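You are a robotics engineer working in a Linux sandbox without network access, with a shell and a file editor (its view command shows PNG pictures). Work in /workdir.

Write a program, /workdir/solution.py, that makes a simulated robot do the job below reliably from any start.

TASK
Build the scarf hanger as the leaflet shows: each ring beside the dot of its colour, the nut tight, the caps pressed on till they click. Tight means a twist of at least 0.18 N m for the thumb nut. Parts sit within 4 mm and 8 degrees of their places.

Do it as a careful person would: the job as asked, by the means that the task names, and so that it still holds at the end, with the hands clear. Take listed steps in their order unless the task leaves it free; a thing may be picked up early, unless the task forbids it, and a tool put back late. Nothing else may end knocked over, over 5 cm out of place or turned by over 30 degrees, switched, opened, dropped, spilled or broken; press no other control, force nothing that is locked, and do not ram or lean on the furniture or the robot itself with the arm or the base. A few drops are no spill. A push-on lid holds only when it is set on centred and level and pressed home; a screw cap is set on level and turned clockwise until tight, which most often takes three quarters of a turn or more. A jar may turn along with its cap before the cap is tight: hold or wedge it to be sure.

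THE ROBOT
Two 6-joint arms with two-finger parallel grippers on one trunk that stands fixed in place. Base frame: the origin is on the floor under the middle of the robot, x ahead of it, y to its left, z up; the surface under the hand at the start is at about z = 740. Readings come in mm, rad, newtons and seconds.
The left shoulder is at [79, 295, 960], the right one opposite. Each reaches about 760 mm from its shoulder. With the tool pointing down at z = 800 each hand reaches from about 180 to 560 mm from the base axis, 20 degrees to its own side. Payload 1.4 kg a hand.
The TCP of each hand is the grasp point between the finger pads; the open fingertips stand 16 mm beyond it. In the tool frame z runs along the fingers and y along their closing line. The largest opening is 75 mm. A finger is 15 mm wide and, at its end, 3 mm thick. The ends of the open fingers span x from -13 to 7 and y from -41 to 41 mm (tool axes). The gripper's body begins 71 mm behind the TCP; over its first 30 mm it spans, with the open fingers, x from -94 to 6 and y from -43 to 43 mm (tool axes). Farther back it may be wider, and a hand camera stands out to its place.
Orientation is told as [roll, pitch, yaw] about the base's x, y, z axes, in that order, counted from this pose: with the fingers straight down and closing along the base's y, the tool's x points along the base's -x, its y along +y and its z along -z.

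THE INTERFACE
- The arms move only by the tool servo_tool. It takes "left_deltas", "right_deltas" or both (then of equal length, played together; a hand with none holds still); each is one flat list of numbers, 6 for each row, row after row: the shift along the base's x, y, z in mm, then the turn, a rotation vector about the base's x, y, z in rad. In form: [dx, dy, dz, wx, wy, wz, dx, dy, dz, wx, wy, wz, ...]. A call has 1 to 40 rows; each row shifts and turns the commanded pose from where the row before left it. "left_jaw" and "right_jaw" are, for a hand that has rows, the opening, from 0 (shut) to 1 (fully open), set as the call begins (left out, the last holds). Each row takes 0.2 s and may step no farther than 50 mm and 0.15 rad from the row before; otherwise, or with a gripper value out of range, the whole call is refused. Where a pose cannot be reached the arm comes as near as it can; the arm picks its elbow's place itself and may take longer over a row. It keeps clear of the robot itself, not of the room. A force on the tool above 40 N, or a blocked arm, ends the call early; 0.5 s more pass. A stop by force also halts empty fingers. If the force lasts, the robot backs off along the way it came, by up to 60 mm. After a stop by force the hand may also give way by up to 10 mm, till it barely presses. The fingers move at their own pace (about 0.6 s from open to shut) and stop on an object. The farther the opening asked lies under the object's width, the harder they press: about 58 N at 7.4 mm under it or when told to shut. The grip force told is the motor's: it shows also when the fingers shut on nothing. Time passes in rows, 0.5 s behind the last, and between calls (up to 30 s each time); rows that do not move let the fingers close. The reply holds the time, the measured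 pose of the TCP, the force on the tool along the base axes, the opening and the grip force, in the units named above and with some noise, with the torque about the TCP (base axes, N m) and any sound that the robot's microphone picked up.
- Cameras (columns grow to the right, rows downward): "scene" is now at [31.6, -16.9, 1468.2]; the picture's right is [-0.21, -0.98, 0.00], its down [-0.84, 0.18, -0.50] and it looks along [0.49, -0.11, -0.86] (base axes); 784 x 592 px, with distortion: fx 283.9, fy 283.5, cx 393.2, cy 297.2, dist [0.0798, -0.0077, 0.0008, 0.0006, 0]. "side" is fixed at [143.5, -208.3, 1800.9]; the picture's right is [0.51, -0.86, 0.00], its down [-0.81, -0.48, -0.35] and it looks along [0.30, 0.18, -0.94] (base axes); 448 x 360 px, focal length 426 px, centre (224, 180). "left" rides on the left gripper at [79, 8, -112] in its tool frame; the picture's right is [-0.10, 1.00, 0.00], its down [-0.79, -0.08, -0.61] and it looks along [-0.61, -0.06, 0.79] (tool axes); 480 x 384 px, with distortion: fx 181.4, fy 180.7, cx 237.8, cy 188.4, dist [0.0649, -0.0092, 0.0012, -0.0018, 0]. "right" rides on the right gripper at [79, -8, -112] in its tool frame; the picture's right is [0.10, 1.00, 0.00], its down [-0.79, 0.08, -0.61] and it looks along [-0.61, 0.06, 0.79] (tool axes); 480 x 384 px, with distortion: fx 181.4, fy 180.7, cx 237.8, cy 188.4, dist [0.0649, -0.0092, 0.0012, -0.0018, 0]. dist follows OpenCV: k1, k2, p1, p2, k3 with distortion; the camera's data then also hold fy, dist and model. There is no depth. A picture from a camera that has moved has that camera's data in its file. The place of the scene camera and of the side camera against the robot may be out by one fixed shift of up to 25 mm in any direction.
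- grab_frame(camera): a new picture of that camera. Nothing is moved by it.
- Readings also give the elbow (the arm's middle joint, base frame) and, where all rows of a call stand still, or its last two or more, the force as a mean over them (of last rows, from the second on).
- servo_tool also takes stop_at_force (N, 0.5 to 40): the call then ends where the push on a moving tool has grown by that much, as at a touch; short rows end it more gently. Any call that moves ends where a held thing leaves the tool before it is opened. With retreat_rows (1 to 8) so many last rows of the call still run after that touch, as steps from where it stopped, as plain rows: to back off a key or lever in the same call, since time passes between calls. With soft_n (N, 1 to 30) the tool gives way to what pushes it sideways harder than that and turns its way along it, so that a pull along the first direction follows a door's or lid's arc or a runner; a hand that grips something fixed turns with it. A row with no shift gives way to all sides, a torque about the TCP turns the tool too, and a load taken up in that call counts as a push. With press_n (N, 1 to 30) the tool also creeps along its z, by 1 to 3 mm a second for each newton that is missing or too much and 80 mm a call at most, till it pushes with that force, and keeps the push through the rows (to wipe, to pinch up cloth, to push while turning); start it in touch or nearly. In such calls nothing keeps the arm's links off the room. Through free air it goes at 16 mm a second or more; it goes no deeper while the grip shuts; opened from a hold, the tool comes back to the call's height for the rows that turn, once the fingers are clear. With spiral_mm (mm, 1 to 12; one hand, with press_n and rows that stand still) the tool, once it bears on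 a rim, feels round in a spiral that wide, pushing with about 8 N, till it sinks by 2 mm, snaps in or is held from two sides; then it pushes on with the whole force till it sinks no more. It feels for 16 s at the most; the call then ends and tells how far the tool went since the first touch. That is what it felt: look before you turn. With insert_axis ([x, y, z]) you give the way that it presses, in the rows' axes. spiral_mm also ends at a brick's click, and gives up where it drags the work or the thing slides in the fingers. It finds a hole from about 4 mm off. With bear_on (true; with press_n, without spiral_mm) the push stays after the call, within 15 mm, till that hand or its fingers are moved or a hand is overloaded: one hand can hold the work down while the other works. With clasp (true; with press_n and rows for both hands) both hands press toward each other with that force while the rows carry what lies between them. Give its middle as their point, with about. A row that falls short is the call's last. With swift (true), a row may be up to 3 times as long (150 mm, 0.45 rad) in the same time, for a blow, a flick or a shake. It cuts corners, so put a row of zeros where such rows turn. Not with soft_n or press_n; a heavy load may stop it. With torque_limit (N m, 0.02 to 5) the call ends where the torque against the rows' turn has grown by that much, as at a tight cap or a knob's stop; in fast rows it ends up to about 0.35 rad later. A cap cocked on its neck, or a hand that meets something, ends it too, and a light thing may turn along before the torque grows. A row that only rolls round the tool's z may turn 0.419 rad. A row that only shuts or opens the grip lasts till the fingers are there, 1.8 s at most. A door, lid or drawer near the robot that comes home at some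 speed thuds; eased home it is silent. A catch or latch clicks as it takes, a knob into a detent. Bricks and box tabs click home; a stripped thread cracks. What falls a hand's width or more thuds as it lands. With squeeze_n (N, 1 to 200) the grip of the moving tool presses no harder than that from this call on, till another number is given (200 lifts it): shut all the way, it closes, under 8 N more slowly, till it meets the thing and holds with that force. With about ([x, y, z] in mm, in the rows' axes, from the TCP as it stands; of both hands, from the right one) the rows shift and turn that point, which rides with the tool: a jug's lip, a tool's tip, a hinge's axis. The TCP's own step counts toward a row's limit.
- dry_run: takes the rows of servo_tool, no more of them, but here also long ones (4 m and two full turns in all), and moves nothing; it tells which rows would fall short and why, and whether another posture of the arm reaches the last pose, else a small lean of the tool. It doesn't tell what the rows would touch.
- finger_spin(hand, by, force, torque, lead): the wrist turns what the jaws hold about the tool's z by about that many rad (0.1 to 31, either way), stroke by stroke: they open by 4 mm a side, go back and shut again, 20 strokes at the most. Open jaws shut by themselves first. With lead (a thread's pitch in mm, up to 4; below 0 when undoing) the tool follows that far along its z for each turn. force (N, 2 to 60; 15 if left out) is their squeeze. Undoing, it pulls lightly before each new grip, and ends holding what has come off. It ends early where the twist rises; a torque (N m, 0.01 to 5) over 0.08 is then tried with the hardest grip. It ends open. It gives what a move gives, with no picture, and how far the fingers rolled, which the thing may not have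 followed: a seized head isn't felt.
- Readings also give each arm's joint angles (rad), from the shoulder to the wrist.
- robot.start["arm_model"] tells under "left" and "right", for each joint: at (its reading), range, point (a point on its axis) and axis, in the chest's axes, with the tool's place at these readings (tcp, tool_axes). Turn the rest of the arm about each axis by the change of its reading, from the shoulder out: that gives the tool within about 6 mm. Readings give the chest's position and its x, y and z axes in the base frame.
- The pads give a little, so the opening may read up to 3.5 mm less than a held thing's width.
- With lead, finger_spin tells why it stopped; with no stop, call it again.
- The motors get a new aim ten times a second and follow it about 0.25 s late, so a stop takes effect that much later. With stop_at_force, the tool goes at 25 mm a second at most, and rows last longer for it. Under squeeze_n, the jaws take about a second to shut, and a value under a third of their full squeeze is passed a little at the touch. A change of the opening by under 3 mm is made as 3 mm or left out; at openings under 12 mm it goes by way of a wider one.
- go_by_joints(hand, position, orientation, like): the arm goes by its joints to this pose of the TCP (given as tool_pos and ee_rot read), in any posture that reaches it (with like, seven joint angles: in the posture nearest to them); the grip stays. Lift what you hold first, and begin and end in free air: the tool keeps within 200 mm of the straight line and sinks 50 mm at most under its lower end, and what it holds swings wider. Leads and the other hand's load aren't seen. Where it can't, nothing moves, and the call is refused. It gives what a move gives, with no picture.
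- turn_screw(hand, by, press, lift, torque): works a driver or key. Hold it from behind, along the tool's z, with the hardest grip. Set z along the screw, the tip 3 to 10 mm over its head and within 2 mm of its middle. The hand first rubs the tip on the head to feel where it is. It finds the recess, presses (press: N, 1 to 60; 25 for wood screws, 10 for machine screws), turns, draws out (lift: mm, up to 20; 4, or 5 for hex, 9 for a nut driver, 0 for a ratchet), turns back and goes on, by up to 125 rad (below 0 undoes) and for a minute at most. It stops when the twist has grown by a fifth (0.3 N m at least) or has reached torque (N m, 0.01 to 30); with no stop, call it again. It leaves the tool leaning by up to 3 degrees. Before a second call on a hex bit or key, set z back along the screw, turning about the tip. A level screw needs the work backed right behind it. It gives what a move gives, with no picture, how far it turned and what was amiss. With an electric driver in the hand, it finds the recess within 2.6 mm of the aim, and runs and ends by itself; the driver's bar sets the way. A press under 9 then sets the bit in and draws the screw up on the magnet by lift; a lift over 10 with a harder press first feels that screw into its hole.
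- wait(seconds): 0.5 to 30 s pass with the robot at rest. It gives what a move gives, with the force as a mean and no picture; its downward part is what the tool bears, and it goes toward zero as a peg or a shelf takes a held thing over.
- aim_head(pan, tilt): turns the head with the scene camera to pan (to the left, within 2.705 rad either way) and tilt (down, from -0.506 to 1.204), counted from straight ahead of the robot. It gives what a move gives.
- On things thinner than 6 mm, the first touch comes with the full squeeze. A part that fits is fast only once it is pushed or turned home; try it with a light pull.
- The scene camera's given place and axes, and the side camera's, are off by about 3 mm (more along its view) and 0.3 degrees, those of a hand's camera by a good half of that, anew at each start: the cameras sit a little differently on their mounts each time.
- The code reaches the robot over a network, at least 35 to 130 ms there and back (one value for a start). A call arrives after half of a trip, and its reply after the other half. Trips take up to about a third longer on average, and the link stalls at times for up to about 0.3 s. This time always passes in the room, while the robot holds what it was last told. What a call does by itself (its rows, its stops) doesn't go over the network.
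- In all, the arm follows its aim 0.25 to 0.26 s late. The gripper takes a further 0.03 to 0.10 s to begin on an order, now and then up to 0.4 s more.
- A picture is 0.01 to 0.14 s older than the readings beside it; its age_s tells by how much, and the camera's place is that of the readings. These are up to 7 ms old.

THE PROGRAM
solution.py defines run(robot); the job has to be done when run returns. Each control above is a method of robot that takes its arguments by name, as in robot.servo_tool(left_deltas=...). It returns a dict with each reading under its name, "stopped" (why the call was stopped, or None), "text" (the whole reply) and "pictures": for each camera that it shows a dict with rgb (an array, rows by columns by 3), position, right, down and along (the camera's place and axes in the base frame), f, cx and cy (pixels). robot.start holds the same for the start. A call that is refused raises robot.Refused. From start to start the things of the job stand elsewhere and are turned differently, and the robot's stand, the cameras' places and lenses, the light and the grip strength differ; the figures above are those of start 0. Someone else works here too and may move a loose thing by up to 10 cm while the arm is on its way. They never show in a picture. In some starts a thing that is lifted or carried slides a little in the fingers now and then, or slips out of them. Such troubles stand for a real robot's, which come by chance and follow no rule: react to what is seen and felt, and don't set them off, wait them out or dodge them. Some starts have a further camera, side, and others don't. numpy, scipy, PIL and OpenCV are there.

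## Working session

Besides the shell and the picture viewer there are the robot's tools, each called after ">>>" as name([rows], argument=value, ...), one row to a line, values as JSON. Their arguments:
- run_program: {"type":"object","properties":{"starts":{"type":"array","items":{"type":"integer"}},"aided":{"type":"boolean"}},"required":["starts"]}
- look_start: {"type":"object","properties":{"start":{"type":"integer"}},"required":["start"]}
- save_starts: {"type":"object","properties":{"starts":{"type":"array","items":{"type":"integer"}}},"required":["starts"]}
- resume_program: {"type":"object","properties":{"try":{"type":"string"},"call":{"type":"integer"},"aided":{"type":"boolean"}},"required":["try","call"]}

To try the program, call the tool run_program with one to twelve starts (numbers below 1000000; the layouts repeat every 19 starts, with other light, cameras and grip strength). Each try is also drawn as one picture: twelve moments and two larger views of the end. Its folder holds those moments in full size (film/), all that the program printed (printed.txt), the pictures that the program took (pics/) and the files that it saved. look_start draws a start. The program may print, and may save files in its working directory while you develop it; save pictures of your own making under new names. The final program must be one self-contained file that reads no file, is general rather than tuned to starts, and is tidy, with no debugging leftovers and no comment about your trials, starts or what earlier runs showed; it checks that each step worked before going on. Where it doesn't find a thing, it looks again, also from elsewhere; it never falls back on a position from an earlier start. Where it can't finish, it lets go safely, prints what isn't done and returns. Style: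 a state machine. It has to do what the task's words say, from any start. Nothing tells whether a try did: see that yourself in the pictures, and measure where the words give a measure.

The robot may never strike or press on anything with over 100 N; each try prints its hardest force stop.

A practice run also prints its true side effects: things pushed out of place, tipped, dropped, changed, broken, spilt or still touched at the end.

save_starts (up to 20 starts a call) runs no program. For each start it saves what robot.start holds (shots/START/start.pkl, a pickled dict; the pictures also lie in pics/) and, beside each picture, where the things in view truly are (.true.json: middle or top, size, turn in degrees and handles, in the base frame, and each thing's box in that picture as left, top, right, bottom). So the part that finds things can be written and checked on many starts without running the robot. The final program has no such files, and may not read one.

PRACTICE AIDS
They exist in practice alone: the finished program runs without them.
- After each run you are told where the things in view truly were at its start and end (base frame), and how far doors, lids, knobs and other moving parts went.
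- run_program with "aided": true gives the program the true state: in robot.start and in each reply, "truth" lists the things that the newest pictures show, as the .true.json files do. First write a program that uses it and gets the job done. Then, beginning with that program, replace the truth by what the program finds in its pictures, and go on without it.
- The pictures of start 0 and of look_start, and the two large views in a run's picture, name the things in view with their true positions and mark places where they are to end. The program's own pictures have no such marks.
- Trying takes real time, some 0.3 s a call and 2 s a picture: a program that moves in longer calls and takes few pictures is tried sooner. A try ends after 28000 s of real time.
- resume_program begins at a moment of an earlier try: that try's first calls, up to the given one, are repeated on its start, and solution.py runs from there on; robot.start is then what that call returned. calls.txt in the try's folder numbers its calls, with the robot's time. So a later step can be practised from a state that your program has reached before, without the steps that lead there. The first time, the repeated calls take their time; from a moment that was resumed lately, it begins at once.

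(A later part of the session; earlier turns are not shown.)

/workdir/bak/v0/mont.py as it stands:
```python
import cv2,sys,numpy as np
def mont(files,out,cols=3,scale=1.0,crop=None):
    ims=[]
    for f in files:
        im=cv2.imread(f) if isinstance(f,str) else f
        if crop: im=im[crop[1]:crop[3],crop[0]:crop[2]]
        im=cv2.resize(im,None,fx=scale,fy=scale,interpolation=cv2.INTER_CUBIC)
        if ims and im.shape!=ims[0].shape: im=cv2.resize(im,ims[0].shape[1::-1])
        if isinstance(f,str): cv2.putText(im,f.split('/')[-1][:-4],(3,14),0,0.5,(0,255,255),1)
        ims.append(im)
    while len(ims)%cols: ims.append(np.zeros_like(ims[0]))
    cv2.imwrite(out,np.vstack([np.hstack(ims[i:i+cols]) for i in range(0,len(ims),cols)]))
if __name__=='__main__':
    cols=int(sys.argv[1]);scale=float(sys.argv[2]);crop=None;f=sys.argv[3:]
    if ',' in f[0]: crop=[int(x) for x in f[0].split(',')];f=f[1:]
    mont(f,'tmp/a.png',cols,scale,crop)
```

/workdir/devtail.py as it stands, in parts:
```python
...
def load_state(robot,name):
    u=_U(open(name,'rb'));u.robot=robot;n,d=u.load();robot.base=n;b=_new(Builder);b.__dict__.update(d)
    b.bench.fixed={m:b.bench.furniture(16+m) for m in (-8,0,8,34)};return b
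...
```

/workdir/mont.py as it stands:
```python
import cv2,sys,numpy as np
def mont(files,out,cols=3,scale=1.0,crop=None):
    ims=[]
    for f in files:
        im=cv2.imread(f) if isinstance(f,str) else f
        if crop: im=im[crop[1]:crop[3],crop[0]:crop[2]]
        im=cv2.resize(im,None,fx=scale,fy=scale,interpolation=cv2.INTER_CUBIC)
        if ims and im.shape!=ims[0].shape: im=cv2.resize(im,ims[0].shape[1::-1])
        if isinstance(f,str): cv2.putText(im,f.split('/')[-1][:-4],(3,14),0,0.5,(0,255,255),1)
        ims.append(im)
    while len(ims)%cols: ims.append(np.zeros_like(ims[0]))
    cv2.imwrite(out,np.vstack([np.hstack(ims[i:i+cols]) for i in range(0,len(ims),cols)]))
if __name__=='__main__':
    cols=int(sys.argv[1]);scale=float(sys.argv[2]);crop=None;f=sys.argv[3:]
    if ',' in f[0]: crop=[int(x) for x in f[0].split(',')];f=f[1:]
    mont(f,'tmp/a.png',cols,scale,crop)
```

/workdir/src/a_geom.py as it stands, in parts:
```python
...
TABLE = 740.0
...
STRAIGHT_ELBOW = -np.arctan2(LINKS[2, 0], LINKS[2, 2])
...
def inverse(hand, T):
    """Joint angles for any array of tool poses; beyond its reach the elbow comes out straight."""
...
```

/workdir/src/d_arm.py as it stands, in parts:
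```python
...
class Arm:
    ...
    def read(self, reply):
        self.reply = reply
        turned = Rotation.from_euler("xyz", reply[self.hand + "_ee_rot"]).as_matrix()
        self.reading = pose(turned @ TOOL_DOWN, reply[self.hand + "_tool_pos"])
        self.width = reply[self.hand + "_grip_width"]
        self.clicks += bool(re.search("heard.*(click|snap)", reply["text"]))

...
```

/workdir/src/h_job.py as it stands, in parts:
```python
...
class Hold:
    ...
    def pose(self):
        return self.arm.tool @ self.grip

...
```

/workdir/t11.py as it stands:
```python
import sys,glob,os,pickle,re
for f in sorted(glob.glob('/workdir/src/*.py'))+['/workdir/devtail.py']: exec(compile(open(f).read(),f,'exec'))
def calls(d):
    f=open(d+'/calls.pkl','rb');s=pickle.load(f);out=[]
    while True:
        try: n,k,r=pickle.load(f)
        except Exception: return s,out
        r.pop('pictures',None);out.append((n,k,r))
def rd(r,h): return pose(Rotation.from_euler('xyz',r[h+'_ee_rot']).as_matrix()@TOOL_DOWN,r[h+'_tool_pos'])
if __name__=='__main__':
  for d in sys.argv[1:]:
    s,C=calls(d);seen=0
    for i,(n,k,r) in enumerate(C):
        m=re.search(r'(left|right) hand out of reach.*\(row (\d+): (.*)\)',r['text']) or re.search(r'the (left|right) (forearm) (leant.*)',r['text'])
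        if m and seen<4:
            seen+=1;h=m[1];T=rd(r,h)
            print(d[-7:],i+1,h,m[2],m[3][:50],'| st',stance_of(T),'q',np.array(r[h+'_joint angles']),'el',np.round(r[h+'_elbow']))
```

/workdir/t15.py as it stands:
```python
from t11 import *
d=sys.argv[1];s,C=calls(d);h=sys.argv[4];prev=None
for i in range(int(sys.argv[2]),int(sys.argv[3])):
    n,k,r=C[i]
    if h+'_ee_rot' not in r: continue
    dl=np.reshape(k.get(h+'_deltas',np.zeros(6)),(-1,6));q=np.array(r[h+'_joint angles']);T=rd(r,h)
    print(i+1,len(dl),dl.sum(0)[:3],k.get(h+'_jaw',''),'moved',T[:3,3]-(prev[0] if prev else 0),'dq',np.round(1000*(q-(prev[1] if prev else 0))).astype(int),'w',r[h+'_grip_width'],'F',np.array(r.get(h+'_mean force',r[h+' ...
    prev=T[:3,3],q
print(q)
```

View /workdir/tmp/a.png

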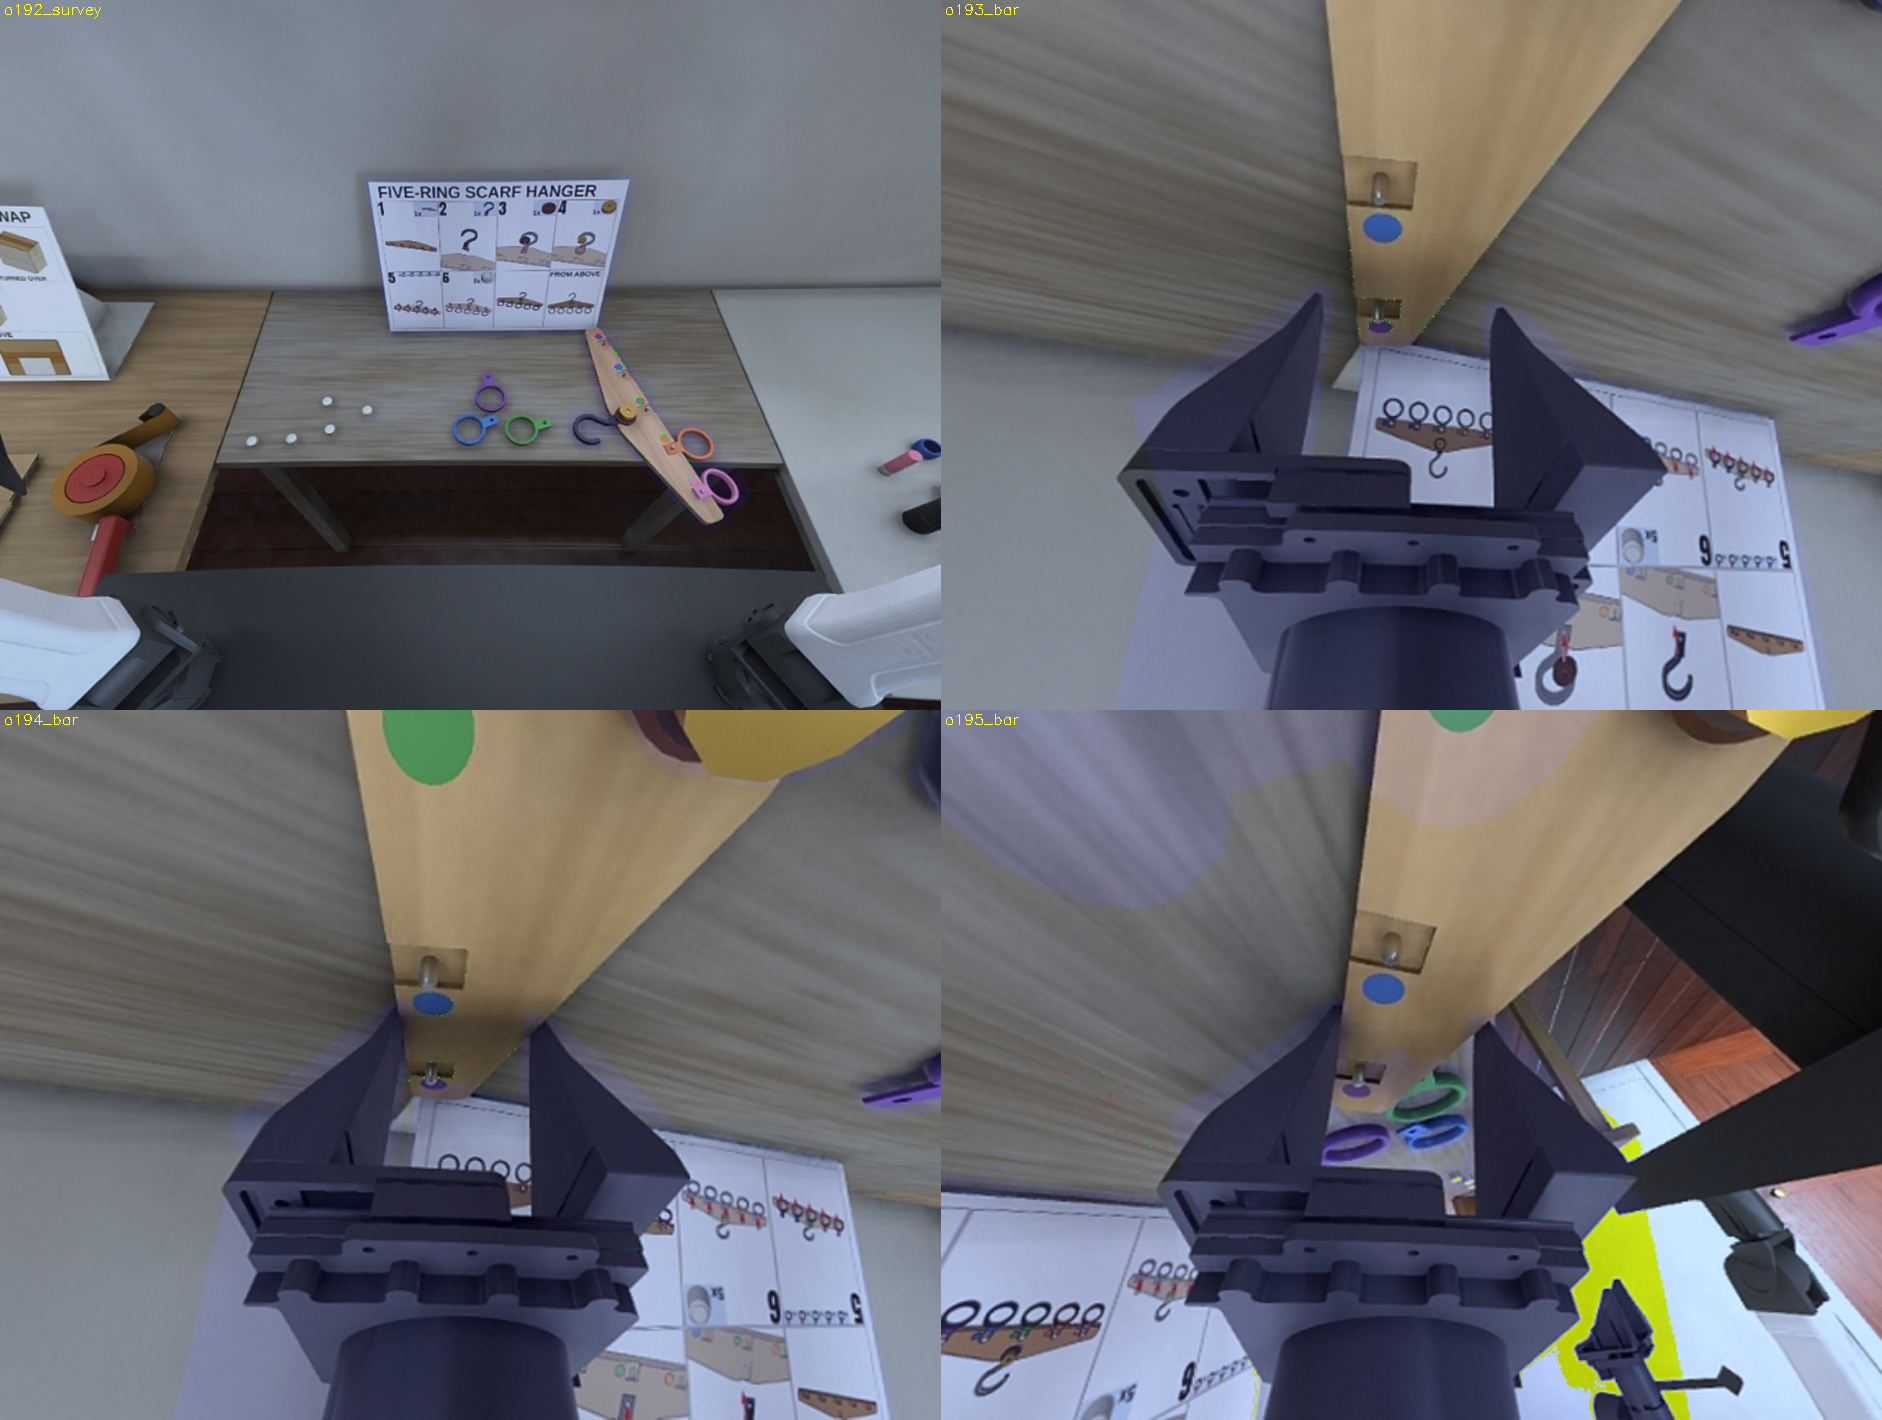

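```bash
cd /workdir && grep -nE "^Trying|HOP|site|^pick|^slide" runs/030_start57/printed.txt | cut -c1-150 | head -44; echo; grep -nE "^Trying|HOP|site|^pick|^slide|^== .*(PICK|SEARCH)" runs/030_start63/printed.txt | cut -c1-170 | sed -n '18,52p'
```

```text
24:site 5.22 [-20.   -35.     0.     0.     0.     0.01]
28:slide [-16.33 -32.94   0.     0.     0.     0.06]
29:slide [-0.85 -0.39  0.    0.    0.    0.  ]
33:HOP hook left [11.8  46.    0.74  7.8 ] 24.00 [508.21 290.84] [ 419.   -103.34] True 3.36
35:pick hook n94/0.70 p[506.87 295.33 736.44] r[  0.08   0.24 -12.23] sw-0.03 [-1.34  4.49 -3.56]
163:Trying to put the part on its pin: the hook has slid in the fingers.
169:HOP hook left [11.8  46.    0.74  7.8 ] 24.00 [509.65 294.21] [ 419.07 -103.54] True 3.37
171:pick hook n97/0.70 p[507.8  297.94 736.73] r[ -0.03   0.33 -13.8 ] sw-0.06 [-1.86  3.73 -3.27]
190:Trying to put the part on its pin: the hook has slid in the fingers.
196:HOP hook left [11.8  46.    0.74  7.8 ] 24.00 [510.01 295.88] [ 419.03 -103.61] True 3.51
198:pick hook n87/0.64 p[508.68 300.06 735.86] r[  0.22   0.42 -14.92] sw-0.06 [-1.33  4.18 -4.14]
214:Trying to put the part on its pin: the hook has slid in the fingers.
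220:HOP hook left [11.8  46.    0.74  7.8 ] 24.00 [511.5  297.95] [ 419.09 -103.5 ] True 3.69
222:pick hook n94/0.69 p[509.9  301.77 735.96] r[  0.03   0.34 -15.58] sw-0.07 [-1.6   3.81 -4.04]
238:Trying to put the part on its pin: the hook has slid in the fingers.
244:HOP hook left [11.8  46.    0.74  7.8 ] 24.00 [513.11 300.15] [ 419.05 -103.53] True 3.89
246:pick hook n95/0.69 p[511.25 303.76 736.58] r[  0.13   0.27 -16.42] sw-0.07 [-1.86  3.61 -3.42]
262:Trying to put the part on its pin: the hook has slid in the fingers.
268:HOP hook left [11.8  46.    0.74  7.8 ] 24.00 [515.   302.99] [ 419.08 -103.57] True 3.82
270:pick hook n93/0.68 p[513.76 307.33 735.88] r[  0.1    0.42 -18.87] sw-0.04 [-1.24  4.34 -4.12]
305:Trying to put the part on its pin: the hook has slid in the fingers.
311:HOP hook left [22.2  78.83 -1.12  7.8 ] 0.00 [510.63 307.59] [442.32 241.12] False 4.12
313:pick hook n54/0.68 p[509.12 312.91 737.45] r[ -0.04   0.12 -26.76] sw-0.02 [-1.51  5.32 -2.55]
321:HOP hook left [19.46 83.21 -0.91  7.8 ] 0.00 [458.19 235.49] [442.32 241.12] False 4.08
323:pick hook n74/0.75 p[457.11 238.43 737.11] r[-0.03  0.08  9.02] sw0.02 [-1.09  2.94 -2.89]
331:HOP hook left [19.46 83.21 -0.91  7.8 ] 0.00 [450.57 235.85] [442.32 241.12] False 4.08
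333:pick hook n75/0.73 p[449.05 238.3  736.75] r[0.06 0.07 2.51] sw0.03 [-1.52  2.45 -3.25]
341:HOP hook left [19.46 83.21 -0.91  7.8 ] 0.00 [452.36 234.79] [442.32 241.12] False 4.08
343:pick hook n63/0.81 p[470.89 243.38 737.29] r[ 0.02  0.14 19.57] sw0.03 [18.53  8.59 -2.71]
351:HOP hook left [19.46 83.21 -0.91  7.8 ] 0.00 [432.1  232.89] [442.32 241.12] False 4.08
353:pick hook n67/0.75 p[433.16 240.85 737.37] r[ -0.08   0.14 -10.  ] sw0.03 [ 1.06  7.96 -2.63]
361:HOP hook left [19.46 83.21 -0.91  7.8 ] 0.00 [451.45 236.71] [442.32 241.12] False 4.08
363:pick hook n64/0.67 p[450.42 239.32 736.6 ] r[-0.03  0.11  2.78] sw0.06 [-1.03  2.6  -3.4 ]
371:HOP hook left [19.46 83.21 -0.91  7.8 ] 0.00 [456.03 237.12] [442.32 241.12] False 4.08
373:pick hook n66/0.86 p[474.26 245.16 737.12] r[ 0.01  0.13 24.63] sw0.03 [18.24  8.04 -2.88]
375:HOP hook left [19.46 83.21 -0.91  7.8 ] 0.00 [474.26 245.16] [442.32 241.12] False 4.08
377:pick hook n100/0.78 p[454.73 239.47 736.56] r[-0.15  0.09  7.21] sw0.04 [-19.53  -5.69  -3.44]
379:HOP hook left [19.46 83.21 -0.91  7.8 ] 0.00 [454.73 239.47] [442.32 241.12] False 4.08
381:pick hook n73/0.78 p[454.43 239.58 737.16] r[0.03 0.05 7.27] sw0.08 [-0.3   0.12 -2.84]
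389:HOP hook left [19.46 83.21 -0.91  7.8 ] 0.00 [457.29 236.42] [442.32 241.12] False 4.08
391:pick hook n72/0.70 p[453.62 239.04 736.82] r[-0.14  0.2   4.37] sw0.01 [-3.66  2.63 -3.18]
399:HOP hook left [19.46 83.21 -0.91  7.8 ] 0.00 [453.81 234.21] [442.32 241.12] False 4.08
401:pick hook n63/0.80 p[477.23 245.8  736.89] r[-0.03  0.11 24.96] sw0.02 [23.42 11.59 -3.11]
403:HOP hook left [19.46 83.21 -0.91  7.8 ] 0.00 [477.23 245.8 ] [442.32 241.12] False 4.08

111:pick clamp disc n59/0.92 p[435.76 232.44 740.66] r[-0.05  0.07 -0.  ] sw-0.10 [-0.71  1.6   0.66]
119:HOP clamp disc right [ 0.    0.    0.73 36.  ] 24.00 [495.99  63.68] [ 520.99 -172.45] True 3.11
120:== 198 PICK 401s real 340
121:pick clamp disc n59/0.92 p[495.51  64.81 740.63] r[-0.02  0.08 -0.  ] sw-0.10 [-0.48  1.13  0.63]
140:Trying to put the part on its pin: the clamp disc has slid in the fingers.
146:HOP clamp disc right [ 0.    0.    0.73 36.  ] 24.00 [499.37  66.91] [ 519.82 -172.89] True 3.41
147:== 234 PICK 465s real 384
148:pick clamp disc n62/0.97 p[499.02  68.5  740.64] r[-0.03  0.14 -0.  ] sw-0.08 [-0.36  1.59  0.64]
192:HOP thumb nut left [ 0.    0.   -0.52 28.  ] 24.00 [601.93 171.24] [419.38  49.52] False 2.94
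193:== 276 PICK 527s real 431
194:pick thumb nut n97/0.93 p[601.6  173.   739.14] r[ 0.02  0.   -0.  ] sw-0.03 [-0.33  1.75 -0.86]
202:HOP thumb nut right [ 0.   0.  -0.1 28. ] 8.00 [422.18  47.71] [ 520.99 -172.94] True 1.53
203:== 299 PICK 573s real 461
204:pick thumb nut n89/0.86 p[419.81  48.71 743.53] r[0.04 0.04 0.  ] sw-0.02 [-2.37  1.    3.53]
330:site 3.78 [10.    0.    0.    0.    0.    0.13]
334:slide [13.25 -2.04  0.    0.    0.    0.1 ]
335:slide [ 1.9  -0.71  0.    0.    0.   -0.  ]
339:HOP pink ring right [-25.9  -43.5   -4.71   6.  ] 32.00 [ 635.67 -584.69] [506.03 157.49] False 3.41
340:== 622 PICK 1191s real 913
341:pick pink ring n50/0.48 p[ 631.54 -587.05  744.48] r[  0.21   0.02 -97.12] sw-0.12 [-4.13 -2.36  4.48]
349:HOP pink ring left [  0.   -43.5    1.99  57.8 ] 0.00 [519.86 143.05] [472.26  -7.42] True 1.23
350:== 645 PICK 1243s real 941
351:pick pink ring n93/0.74 p[519.7  144.34 738.02] r[  0.21  -0.09 -55.08] sw-0.00 [-0.16  1.3  -1.98]
385:HOP blue ring right [ 22.43 -56.45  -2.09   6.  ] 16.00 [ 558.52 -510.83] [ 549.21 -295.86] False 1.91
386:== 682 PICK 1297s real 990
387:pick blue ring n83/0.70 p[ 559.73 -514.22  740.07] r[  0.32   0.02 179.19] sw-0.09 [ 1.21 -3.39  0.07]
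395:HOP purple ring right [  6.7  -68.52   0.26   6.  ] 32.00 [ 608.76 -375.25] [515.92  51.14] False 2.85
396:== 703 PICK 1345s real 1033
397:pick purple ring n98/0.80 p[ 612.07 -378.14  740.24] r[  -0.1    -0.13 -107.33] sw0.02 [ 3.3  -2.89  0.24]
405:HOP orange ring right [ 25.02 -50.2   -1.83   6.  ] 47.00 [ 672.42 -449.92] [488.03 113.41] False 5.84
406:== 726 PICK 1400s real 1074
407:pick orange ring n103/0.82 p[ 676.96 -452.68  737.68] r[  0.29   0.06 102.39] sw-0.02 [ 4.54 -2.75 -2.32]
409:Trying to choose the next step: no hand can bring the orange ring to its place.
414:HOP orange ring right [ 25.02 -50.2   -1.83   6.  ] 47.00 [ 672.62 -449.52] [488.03 113.41] False 5.87
415:== 730 PICK 1422s real 1101
```

```bash
cd /workdir && sed -n '340,368p;476,500p' runs/030_start65/printed.txt | cut -c1-170; echo; sed -n '23,32p;60,100p' runs/030_start71/printed.txt | cut -c1-170
```

```text
survey n165/0.87 p[405.28   1.37 740.1 ] r[-0.06  0.04 86.65] sw-0.06 ['bl', 'pu', 'ca', 'ca', 'ca', 'ca', 'ca']
== 503 PLAN 1056s real 826
HOP blue ring right [ 25.02 -50.2    1.31   6.  ] 24.00 [ 421.02 -463.66] [377.73 228.32] False 2.80
== 503 PICK 1056s real 827
pick blue ring n51/0.59 p[ 419.88 -465.99  739.45] r[  -0.06    0.01 -149.12] sw0.02 [-1.14 -2.33 -0.55]
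low [-2.14  0.46] 1.82 1.11
shut 3.15 4.50
grip n28/0.47 p[518.68 235.92 741.08] r[  0.06   0.05 -75.56] sw0.10 [-0.8  -0.64 -0.04] 4.50
== 516 LAY 1077s real 839
Trying to set the part down on the table: something lies under the blue ring.
== 520 RECOVER 1090s real 847
== 521 LAY 1092s real 848
== 530 SURVEY 1112s real 861
survey n159/0.84 p[405.32   1.37 740.05] r[-0.03  0.01 86.66] sw-0.06 ['bl', 'pu', 'ca', 'ca', 'ca', 'ca', 'ca']
== 532 PLAN 1118s real 865
HOP blue ring right [ 25.02 -50.2    1.31   6.  ] 24.00 [ 419.23 -463.71] [377.73 228.32] False 2.80
== 532 PICK 1118s real 868
pick blue ring n54/0.64 p[ 418.21 -466.57  738.87] r[  -0.07   -0.19 -148.61] sw-0.09 [-1.02 -2.87 -1.13]
low [-1.38  0.02] 2.49 1.06
shut 3.53 4.40
grip n31/0.41 p[524.08 232.61 741.04] r[ -0.02   0.07 -66.33] sw0.24 [ 3.84 -0.48 -0.03] 4.40
== 546 LAY 1140s real 880
Trying to set the part down on the table: something lies under the blue ring.
== 550 RECOVER 1153s real 888
== 551 LAY 1155s real 889
== 558 SURVEY 1173s real 900
survey n163/0.86 p[405.28   1.36 740.13] r[-0.06  0.03 86.66] sw-0.06 ['bl', 'pu', 'ca', 'ca', 'ca', 'ca', 'ca']
== 560 PLAN 1178s real 905
HOP blue ring right [ 25.02 -50.2    1.31   6.  ] 24.00 [ 419.91 -464.49] [377.73 228.32] False 2.90
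HOP purple ring right [  0.   -43.5    0.73  57.8 ] 32.00 [ 542.16 -287.01] [350.72 254.94] False 3.00
== 760 PICK 1589s real 1196
pick purple ring n91/0.72 p[ 542.83 -288.62  737.33] r[ -0.13  -0.24 -79.45] sw-0.02 [ 0.67 -1.6  -2.67]
low [-0.84 -0.83] 1.47 -0.73
shut 1.04 55.30
grip n42/0.63 p[573.92  67.99 739.39] r[  0.04  -0.11 -40.17] sw0.06 [-0.65  0.14  0.11] 55.30
== 773 LAY 1611s real 1208
Trying to set the part down on the table: something lies under the purple ring.
== 776 RECOVER 1623s real 1217
== 777 LAY 1625s real 1219
== 787 SURVEY 1646s real 1233
survey n150/0.93 p[405.17   1.27 740.23] r[-0.1   0.05 86.66] sw-0.07 ['pu', 'ca', 'ca', 'ca', 'ca', 'ca']
== 789 PLAN 1652s real 1237
HOP purple ring right [  0.   -43.5    0.73  57.8 ] 32.00 [ 541.68 -287.11] [350.72 254.94] False 3.00
== 789 PICK 1652s real 1238
pick purple ring n91/0.72 p[ 542.28 -288.3   737.08] r[ -0.14  -0.23 -80.42] sw-0.06 [ 0.6  -1.19 -2.92]
low [-2.33 -1.65] 2.32 -0.80
shut 2.36 55.30
grip n31/0.46 p[572.01  77.99 739.31] r[  0.    -0.07 -40.28] sw0.06 [0.1  0.26 0.09] 55.30
== 803 LAY 1675s real 1251
Trying to set the part down on the table: something lies under the purple ring.
== 806 RECOVER 1687s real 1261
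== 807 LAY 1689s real 1262
== 813 SURVEY 1705s real 1273
survey n142/0.88 p[405.21   1.23 740.2 ] r[-0.1   0.01 86.68] sw-0.07 ['pu', 'ca', 'ca', 'ca', 'ca', 'ca']

== 39 PLAN 113s real 111
site 4.79 [-30.     0.     0.     0.     0.     0.01]
HOP cap left [ 0.    0.   -1.57 17.  ] 0.00 [348.61 178.52] [321.15 220.08] False 1.10
== 39 PICK 113s real 149
Trying to take a part: the cap is not where it was.
== 41 RECOVER 135s real 157
== 41 SURVEY 135s real 157
survey n225/0.78 p[428.15   3.87 739.9 ] r[  0.26  -0.05 -90.41] sw-0.10 ['ho', 'cl', 'th', 'pi', 'or', 'gr', 'bl', 'pu', 'ca', 'ca', 'ca', 'ca', 'ca']
== 43 PLAN 143s real 162
== 43 SLIDE 143s real 162
grip n52/0.63 p[329.28 331.57 770.57] r[  0.     0.18 -43.07] sw-0.26 [-0.1  -0.04  0.21] 7.10
slid [ 0.32 -0.19 -0.26] [-0.1   0.33  0.06]
sight [ 0.06  1.3  30.71] [0.18 0.   0.45]
grip n42/0.51 p[328.73 331.28 769.65] r[  0.31  -0.05 -43.95] sw0.25 [0.13 0.09 0.17] 7.10
slid [ 0.14 -0.1  -0.39] [0.09 0.11 0.92]
sight [ 0.04  0.25 29.96] [-0.05 -0.31 -0.62]
grip n53/0.64 p[329.18 331.6  766.74] r[  0.1    0.23 -43.27] sw-0.32 [-0.3  -0.1  -0.02] 7.10
slid [ 0.43 -0.19 -0.45] [-0.04  0.57  0.25]
sight [-0.01 -0.49 27.19] [ 0.23 -0.1   0.08]
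grip n55/0.63 p[329.19 331.1  760.38] r[  0.41   0.13 -42.89] sw-0.28 [ 0.24  0.02 -0.28] 7.10
slid [ 0.28 -0.18 -0.12] [-0.29  0.3  -0.08]
sight [-0.06 -0.97 20.35] [ 0.14 -0.4   0.4 ]
SUNK 0 2.85 [-0.06 -0.97] 0.99 [0. 0.]
grip n52/0.54 p[327.65 331.68 749.48] r[ -0.36   0.52 -43.54] sw-0.08 [ 0.98  0.22 -0.46] 7.10
slid [-0.54  0.04  0.6 ] [0.05 0.66 0.49]
sight [-0.3   0.18  9.89] [ 0.52  0.36 -0.39]
RUBBED 13.31 [-0.3   0.18] -0.72
DEPTH 13.31 [-0.3   0.18] -0.72
DOWN [ 1.13 -0.77  2.09  0.01  0.   -0.01] 2.15
DOWN2 [ 0.6  -1.38  1.82  0.01  0.01 -0.01] 3.56
== 119 INSPECT 281s real 255
SEATED hook n79/0.64 p[420.53   1.25 742.88] r[ -2.17   0.98 -90.07] sw-0.10 [ 0.76 -0.39  3.02 -0.04  0.02 -0.01]
Trying to see that the part sits in its seat: the hook does not sit in its seat.
== 120 RECOVER 281s real 256
== 120 SURVEY 281s real 256
survey n186/0.68 p[401.98   1.49 740.73] r[  0.16  -0.01 -89.76] sw-0.10 ['ho', 'cl', 'th', 'pi', 'or', 'gr', 'bl', 'pu', 'ca', 'ca', 'ca', 'ca', 'ca']
== 123 PLAN 291s real 264
HOP hook right [11.8  46.    0.74  7.8 ] 8.00 [420.53   1.25] [419.93   1.56] True 1.42
== 123 PICK 291s real 264
pick hook n66/0.66 p[420.51  -1.5  737.91] r[ -0.06   0.07 -88.28] sw-0.05 [-0.02 -2.75 -2.09]
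low [-3.23 -1.72] 1.55 -0.13
shut 2.27 7.70
grip n42/0.45 p[329.26 327.36 739.73] r[ -0.19  -0.03 -41.94] sw-0.02 [-0.14  0.02 -0.15] 7.70
== 138 MOUNT 316s real 278
grip n60/0.73 p[320.63 333.61 773.91] r[ -0.73   1.39 -43.74] sw-0.06 [-1.03  0.04  0.33] 7.70
slid [ 0.97  0.04 -0.47] [0.14 1.11 1.79]
sight [-1.63  5.2  35.13] [ 1.39  0.73 -1.06]
grip n60/0.70 p[329.07 323.39 768.1 ] r[ -0.57   0.35 -43.96] sw-0.04 [-0.18 -0.04  0.13] 7.70
slid [ 1.13  0.01 -0.62] [0.02 1.64 2.04]
sight [-3.31  1.03 29.19] [ 0.35  0.57 -0.01]
grip n60/0.73 p[330.66 327.94 768.75] r[ -0.82   1.36 -44.53] sw-0.10 [-0.31 -0.05  0.31] 7.70
```

```bash
cd /workdir && sed -n '35,75p;150,215p' runs/030_start57/printed.txt | cut -c1-130 | grep -v "^grip"; sed -n 1,3p runs/030_start57/printed.txt | cut -c1-200
```

```text
pick hook n94/0.70 p[506.87 295.33 736.44] r[  0.08   0.24 -12.23] sw-0.03 [-1.34  4.49 -3.56]
low [-1.3  -1.82] 2.96 -2.10
shut 1.59 7.00
== 74 MOUNT 178s real 172
slid [ 0.07 -0.   -0.05] [-0.26  0.82  0.44]
sight [ 0.9   3.84 31.42] [ 0.82  0.14 -1.5 ]
slid [ 0.04  0.04 -0.07] [-0.16  1.28  0.9 ]
sight [-0.42  4.61 26.89] [ 0.63  0.47 -0.19]
slid [ 1.01  0.12 -0.52] [-0.12  2.57  1.27]
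sight [ 0.62  0.1  32.57] [ 1.26  0.88 -0.83]
slid [ 1.25  0.16 -0.4 ] [-0.47  3.42  1.63]
sight [ 0.86 -0.17 28.21] [ 2.2   1.12 -1.03]
slid [ 0.85  0.19 -0.52] [-0.97  3.04  1.8 ]
sight [ 1.35 -0.68 27.35] [ 2.19  0.39 -1.  ]
slid [ 0.62  0.27 -0.51] [-1.5   2.9   1.72]
sight [ 0.96 -0.58 24.25] [ 2.4  -0.03 -0.7 ]
slid [ 0.83  0.25 -0.97] [-1.26  3.22  2.26]
sight [-0.54  1.02 28.66] [ 2.92  0.46 -1.32]
slid [ 0.87  0.18 -0.98] [-1.36  3.36  2.38]
sight [-1.87  1.24 25.71] [ 3.27  0.62 -1.42]
slid [ 0.9   0.1  -1.02] [-1.39  3.71  2.79]
sight [-0.52  0.05 25.14] [ 3.34  0.39 -1.75]
SUNK 0 -1.94 [-0.52  0.05] 1.27 [0. 0.]
slid [ 0.96  0.12 -1.08] [-1.31  3.77  2.76]
sight [ 1.8  -2.82 25.09] [ 2.83 -0.03 -1.71]
RUBBED -1.89 [ 1.8  -2.82] 1.23
DEPTH -1.89 [ 1.8  -2.82] 1.23
lifted 0.90
slid [ 1.   0.1 -1.2] [-1.28  3.97  2.92]
sight [ 2.39 -0.87 24.76] [ 3.2  -0.14 -0.43]
SUNK 3 -1.56 [ 2.39 -0.87] 2.13 [-0.26  0.41]
slid [ 1.21  0.98 -1.56] [-2.33  4.59  1.96]
sight [ 2.37 -0.79 24.98] [ 3.42 -0.46 -0.43]
RUBBED -1.78 [ 2.37 -0.79] 3.11
DEPTH -1.78 [ 2.37 -0.79] 3.11
lifted 1.33
slid [ 1.39  1.02 -1.59] [-2.49  4.99  2.04]
sight [-5.1   5.96 28.87] [ 5.42  1.28 -0.55]
slid [ 1.89  1.17 -1.49] [-2.37  5.81  1.97]
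Trying to put the part on its pin: the hook has slid in the fingers.
== 168 RECOVER 284s real 292
== 169 LAY 286s real 293
== 175 SURVEY 302s real 304
survey n207/0.72 p[ 401.96 -103.49  738.97] r[  0.07   0.05 -90.62] sw-0.07 ['ho', 'cl', 'th', 'pi', 'or', 'gr', 'bl', 'pu', 'ca',
== 177 PLAN 309s real 308
HOP hook left [11.8  46.    0.74  7.8 ] 24.00 [509.65 294.21] [ 419.07 -103.54] True 3.37
== 177 PICK 309s real 310
pick hook n97/0.70 p[507.8  297.94 736.73] r[ -0.03   0.33 -13.8 ] sw-0.06 [-1.86  3.73 -3.27]
low [-2.03 -1.01] 2.63 -2.48
shut 1.19 7.00
== 193 MOUNT 334s real 324
slid [ 0.61  0.01 -0.61] [0.49 0.76 0.28]
sight [ 2.17  3.28 35.43] [-0.08  0.54 -1.67]
slid [ 0.72  0.04 -0.95] [0.12 1.46 0.96]
sight [-2.42  3.81 26.93] [ 1.4   0.21 -0.27]
slid [ 1.06  0.07 -1.41] [0.61 1.44 0.96]
sight [ 1.75 -0.28 32.93] [ 0.53 -0.1  -0.47]
slid [ 1.37  0.13 -2.08] [1.12 1.41 1.1 ]
sight [ 0.29  0.32 27.71] [ 0.38  0.42 -0.91]
slid [ 1.45  0.04 -2.28] [1.18 1.68 1.55]
Trying to put the part on its pin: the hook has slid in the fingers.
== 203 RECOVER 349s real 339
== 204 LAY 350s real 340
== 210 SURVEY 366s real 351
survey n206/0.72 p[ 401.9  -103.56  739.02] r[  0.09   0.1  -90.6 ] sw-0.07 ['ho', 'cl', 'th', 'pi', 'or', 'gr', 'bl', 'pu', 'ca',
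== 212 PLAN 373s real 355
HOP hook left [11.8  46.    0.74  7.8 ] 24.00 [510.01 295.88] [ 419.03 -103.61] True 3.51
== 212 PICK 373s real 357
pick hook n87/0.64 p[508.68 300.06 735.86] r[  0.22   0.42 -14.92] sw-0.06 [-1.33  4.18 -4.14]
low [-1.32 -0.44] 1.65 -2.48
shut -0.84 7.20
== 225 MOUNT 396s real 369
slid [ 0.58 -0.08 -0.86] [0.47 0.9  0.64]
sight [ 0.62  5.47 37.89] [ 0.64  0.43 -1.77]
slid [ 0.76 -0.19 -1.25] [1.04 0.9  0.78]
sight [-2.17  3.97 25.6 ] [0.24 0.57 0.14]
slid [ 1.29 -0.21 -1.85] [1.53 1.35 1.18]
sight [ 1.56 -0.36 32.6 ] [-0.32  0.52 -0.53]
slid [ 1.63 -0.2  -2.12] [1.55 1.9  1.45]
Trying to put the part on its pin: the hook has slid in the fingers.
== 233 RECOVER 409s real 383
== 0 EXPLORE 0s real 0
bench [420.3  -69.78] -91.48 [ 292.3  -523.78] [687.3  410.22] [535.39 -43.02] ['pink', 'orange', 'green', 'blue', 'purple']
== 4 SURVEY 8s real 7
```

```bash
cd /workdir && ls runs/030_start57/o0[2-9]* | head -60 | tr '\n' ' ' | sed 's#runs/030_start57/##g'; python3 t15.py runs/030_start65 516 521 right;  python3 t15.py runs/030_start65 773 777 right
```

```text
o020_bar.jpg o021_bar.jpg o022_bar.jpg o023_survey.jpg o024_pick.jpg o025_grip.jpg o026_grip.jpg o027_bar.jpg o028_grip.jpg o029_bar.jpg o030_grip.jpg o031_bar.jpg o032_grip.jpg o033_bar.jpg o034_grip.jpg o035_bar.jpg o036_grip.jpg o037_bar.jpg o038_grip.jpg o039_bar.jpg o040_grip.jpg o041_bar.jpg o042_grip.jpg o043_bar.jpg o044_grip.jpg o045_bar.jpg o046_bar.jpg o047_bar.jpg o048_grip.jpg o049_bar.jpg o050_grip.jpg o051_bar.jpg o052_grip.jpg o053_bar.jpg o054_grip.jpg o055_bar.jpg o056_grip.jpg o057_bar.jpg o058_grip.jpg o059_bar.jpg o060_grip.jpg o061_bar.jpg o062_grip.jpg o063_bar.jpg o064_grip.jpg o065_bar.jpg o066_bar.jpg o067_bar.jpg o068_grip.jpg o069_bar.jpg o070_grip.jpg o071_bar.jpg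 o072_grip.jpg o073_bar.jpg o074_grip.jpg o075_bar.jpg o076_grip.jpg o077_bar.jpg o078_grip.jpg o079_bar.jpg 517 40 [ -1.5 586.7  -2.9]  moved [361.7 164.1 786.2] dq [1009 1199    0  724  894 1695  281] w 4.5 F [ 3.9  4.1 -0.3]
518 4 [ 7.1 -4.5  0.1]  moved [ 3.  -4.3 -5.4] dq [ -5 -14   0  49 -37   8   9] w 4.5 F [ 1.62  2.8  -0.43]
519 10 [  0.2   0.3 -24.2]  moved [  1.    2.3 -17.8] dq [  0  31   0  12 -49   2   3] w 4.5 F [-2.65 -4.83  0.83]
520 3 [ 0.  0. -2.]  moved [0.4 0.5 0. ] dq [ 0  0  0  0 -3  0  0] w 4.5 F [0.2  0.23 0.94]
521 6 [-0.4 -0.6 42.7]  moved [-1.5 -3.3 31.5] dq [ -2 -33   0 -66 115  -2   0] w 4.5 F [-0.4 -0.8 -0.5]
[1.   1.18 0.   0.72 0.92 1.7  0.29]
774 39 [-128.2  490.2   -1.8]  moved [356.8 198.5 781.8] dq [1049 1140    0  895  618 1649   96] w 55.3 F [-2.   -3.24  0.27]
775 11 [  0.2   0.4 -28.3]  moved [  2.5   3.  -21.1] dq [ -2  40   0  11 -63   0   2] w 55.3 F [-2.05 -3.3   2.08]
776 3 [ 0.  0. -2.]  moved [0.8 0.9 0.1] dq [ 0  0  0  2 -7  0  0] w 55.3 F [-1.62 -2.17  1.89]
777 6 [-0.4 -0.7 46.1]  moved [-1.5 -6.5 30.7] dq [ -3 -49   0 -37 110   0  -2] w 55.3 F [ 0.1  0.  -0.1]
[1.04 1.13 0.   0.87 0.66 1.65 0.1 ]
```

```bash
cd /workdir && python3 mont.py 3 0.5 runs/030_start57/o0{25,26,30,38,40,44}_grip.jpg; cat > t49.py <<'E'
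from t11 import *
class R: pass
for d,n,calls_ in (('runs/030_start65',516,(517,518,519,520)),('runs/030_start65',773,(774,775,776)),('runs/030_start57',74,range(75,100))):
    s,C=calls(d);b=load_state(R(),d+'/s%d.pkl'%n);arm=b.hold.arm;h=arm.hand
    print(arm.calibration.values)
    for i in calls_:
        n_,k,r=C[i-1]
        if n_=='grab_frame': continue
        arm.read(r);j=inverse(h,arm.reading)
        print(i,arm.stance,'b %.2f'%(j[2]-STRAIGHT_ELBOW),j,'part z %.1f'%(b.hold.pose[2,3]-TABLE), np.array(r.get(h+'_mean force',r[h+'_ft_force'])))
    print(b.bench.low,b.bench.high,[ (p.kind.name[:2],p.place) for p in b.bench.parts])
E
python3 t49.py
```

```text
[ 0.01 -0.    0.01 -0.07 -0.02 -0.06 -9.43 -5.83  6.09  0.01 -0.01 -0.01 -0.24 -0.3   2.47  0.    0.   -0.  ]
517 [359.97 177.22  30.57   0.65   0.41] b 0.48 [ 1.01  1.2  -0.85 -0.68 -0.12 -0.28] part z 28.4 [ 3.9  4.1 -0.3]
518 [363.2  172.77  25.3    0.63   0.41] b 0.53 [ 1.    1.19 -0.8  -0.71 -0.13 -0.29] part z 23.2 [ 1.62  2.8  -0.43]
519 [364.04 174.88   7.54   0.63   0.42] b 0.54 [ 1.    1.22 -0.79 -0.76 -0.13 -0.29] part z 5.8 [-2.65 -4.83  0.83]
520 [364.46 175.42   7.62   0.63   0.42] b 0.55 [ 1.    1.21 -0.78 -0.77 -0.13 -0.29] part z 6.1 [0.2  0.23 0.94]
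[ 304.39 -474.32] [699.39 459.68] [('pu', array([ 511.35, -292.28])), ('ca', array([364.73, 362.67])), ('ca', array([452.67, 411.32])), ('ca', array([449.23, 233.63])), ('ca', array([486.16, 333.41])), ('ca', array([414.05, 261.54]))]
[ 0.01 -0.    0.01 -0.07 -0.02 -0.06 -9.43 -5.83  6.09  0.01 -0.01 -0.01 -0.24 -0.3   2.47  0.    0.   -0.  ]
774 [353.92 213.08  28.88   0.88   0.56] b 0.65 [ 1.05  1.14 -0.68 -0.95 -0.08 -0.1 ] part z 27.3 [-2.   -3.24  0.27]
775 [356.27 215.85   7.93   0.87   0.57] b 0.66 [ 1.05  1.18 -0.67 -1.01 -0.08 -0.1 ] part z 6.8 [-2.05 -3.3   2.08]
776 [357.1  216.77   8.11   0.87   0.57] b 0.66 [ 1.05  1.18 -0.67 -1.02 -0.08 -0.1 ] part z 7.1 [-1.62 -2.17  1.89]
[ 304.39 -474.32] [699.39 459.68] [('ca', array([452.73, 411.38])), ('ca', array([364.76, 362.64])), ('ca', array([449.19, 233.64])), ('ca', array([486.17, 333.46])), ('ca', array([414.06, 261.51]))]
[ 0.01 -0.01 -0.    0.04  0.01 -0.03  1.69 -7.92 -0.15  0.    0.01  0.    1.13 -1.99  0.12  0.    0.    0.  ]
75 [ 464.28 -111.86   34.39   -0.84    0.41] b 0.58 [-0.79  1.14 -0.75 -0.85 -0.03 -0.03] part z 30.5 [ 3.66 -3.61 -0.56]
77 [ 462.88 -110.61   30.28   -0.81    0.42] b 0.63 [-0.79  1.12 -0.7  -0.89 -0.03  0.  ] part z 26.4 [ 6.  -5.5 -0.8]
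79 [ 464.34 -115.71   34.46   -0.82    0.43] b 0.60 [-0.79  1.13 -0.73 -0.88 -0.03  0.  ] part z 30.2 [-0.9  0.6 -0.4]
81 [ 464.52 -116.56   29.65   -0.82    0.43] b 0.60 [-0.79  1.14 -0.74 -0.89 -0.03  0.  ] part z 25.4 [-1.6  2.4  0.2]
83 [ 464.82 -116.57   29.03   -0.82    0.43] b 0.60 [-0.79  1.14 -0.73 -0.9  -0.03  0.  ] part z 24.7 [ 0.4 -0.6  1. ]
85 [ 464.5  -116.45   26.34   -0.82    0.43] b 0.61 [-0.79  1.14 -0.72 -0.91 -0.03  0.  ] part z 22.0 [ 1.9 -1.3  0.5]
87 [ 463.99 -116.04   26.48   -0.82    0.43] b 0.61 [-0.79  1.14 -0.72 -0.9  -0.03  0.  ] part z 22.2 [-0.6 -0.2 -0.1]
88 [ 463.56 -115.42   27.13   -0.82    0.43] b 0.61 [-0.79  1.14 -0.72 -0.9  -0.03  0.  ] part z 23.0 [-0.8  1.1 -0.1]
89 [ 462.53 -114.79   26.99   -0.82    0.42] b 0.61 [-0.79  1.14 -0.72 -0.89 -0.03  0.  ] part z 23.0 [-3.1  3.3 -0.7]
90 [ 463.09 -115.64   30.33   -0.82    0.42] b 0.60 [-0.8   1.14 -0.73 -0.88 -0.03  0.  ] part z 26.3 [-0.9  0.7 -0.6]
92 [ 461.95 -115.57   27.     -0.82    0.42] b 0.60 [-0.8   1.14 -0.73 -0.89 -0.03  0.01] part z 23.1 [-4.4  5.1  0.1]
94 [ 463.1  -116.62   26.19   -0.82    0.43] b 0.61 [-0.8   1.14 -0.72 -0.9  -0.03  0.01] part z 22.0 [-0.77  1.38  1.27]
96 [ 465.82 -119.39   26.57   -0.81    0.44] b 0.60 [-0.8   1.14 -0.73 -0.91 -0.03  0.01] part z 21.9 [ 3.3  -2.93  1.23]
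99 [ 462.48 -116.49   26.24   -0.82    0.42] b 0.60 [-0.8   1.14 -0.73 -0.9  -0.03  0.01] part z 22.2 [-0.8  1.9  0.2]
[ 292.3  -523.78] [687.3  410.22] [('cl', array([617.85, 305.17])), ('th', array([638.89, 216.12])), ('pi', array([ 530.45, -442.36])), ('or', array([ 613.32, -327.99])), ('gr', array([ 349.14, -360.1 ])), ('bl', array([ 380.4 , -479.53])), ('pu', array([ 496.05, -325.6 ])), ('ca', array([363.17, 321.74])), ('ca', array([365.19, 203.89])), ('ca', array([424.51, 208.5 ])), ('ca', array([398.7 , 248.57])), ('ca', array([350.54, 246.78]))]
```

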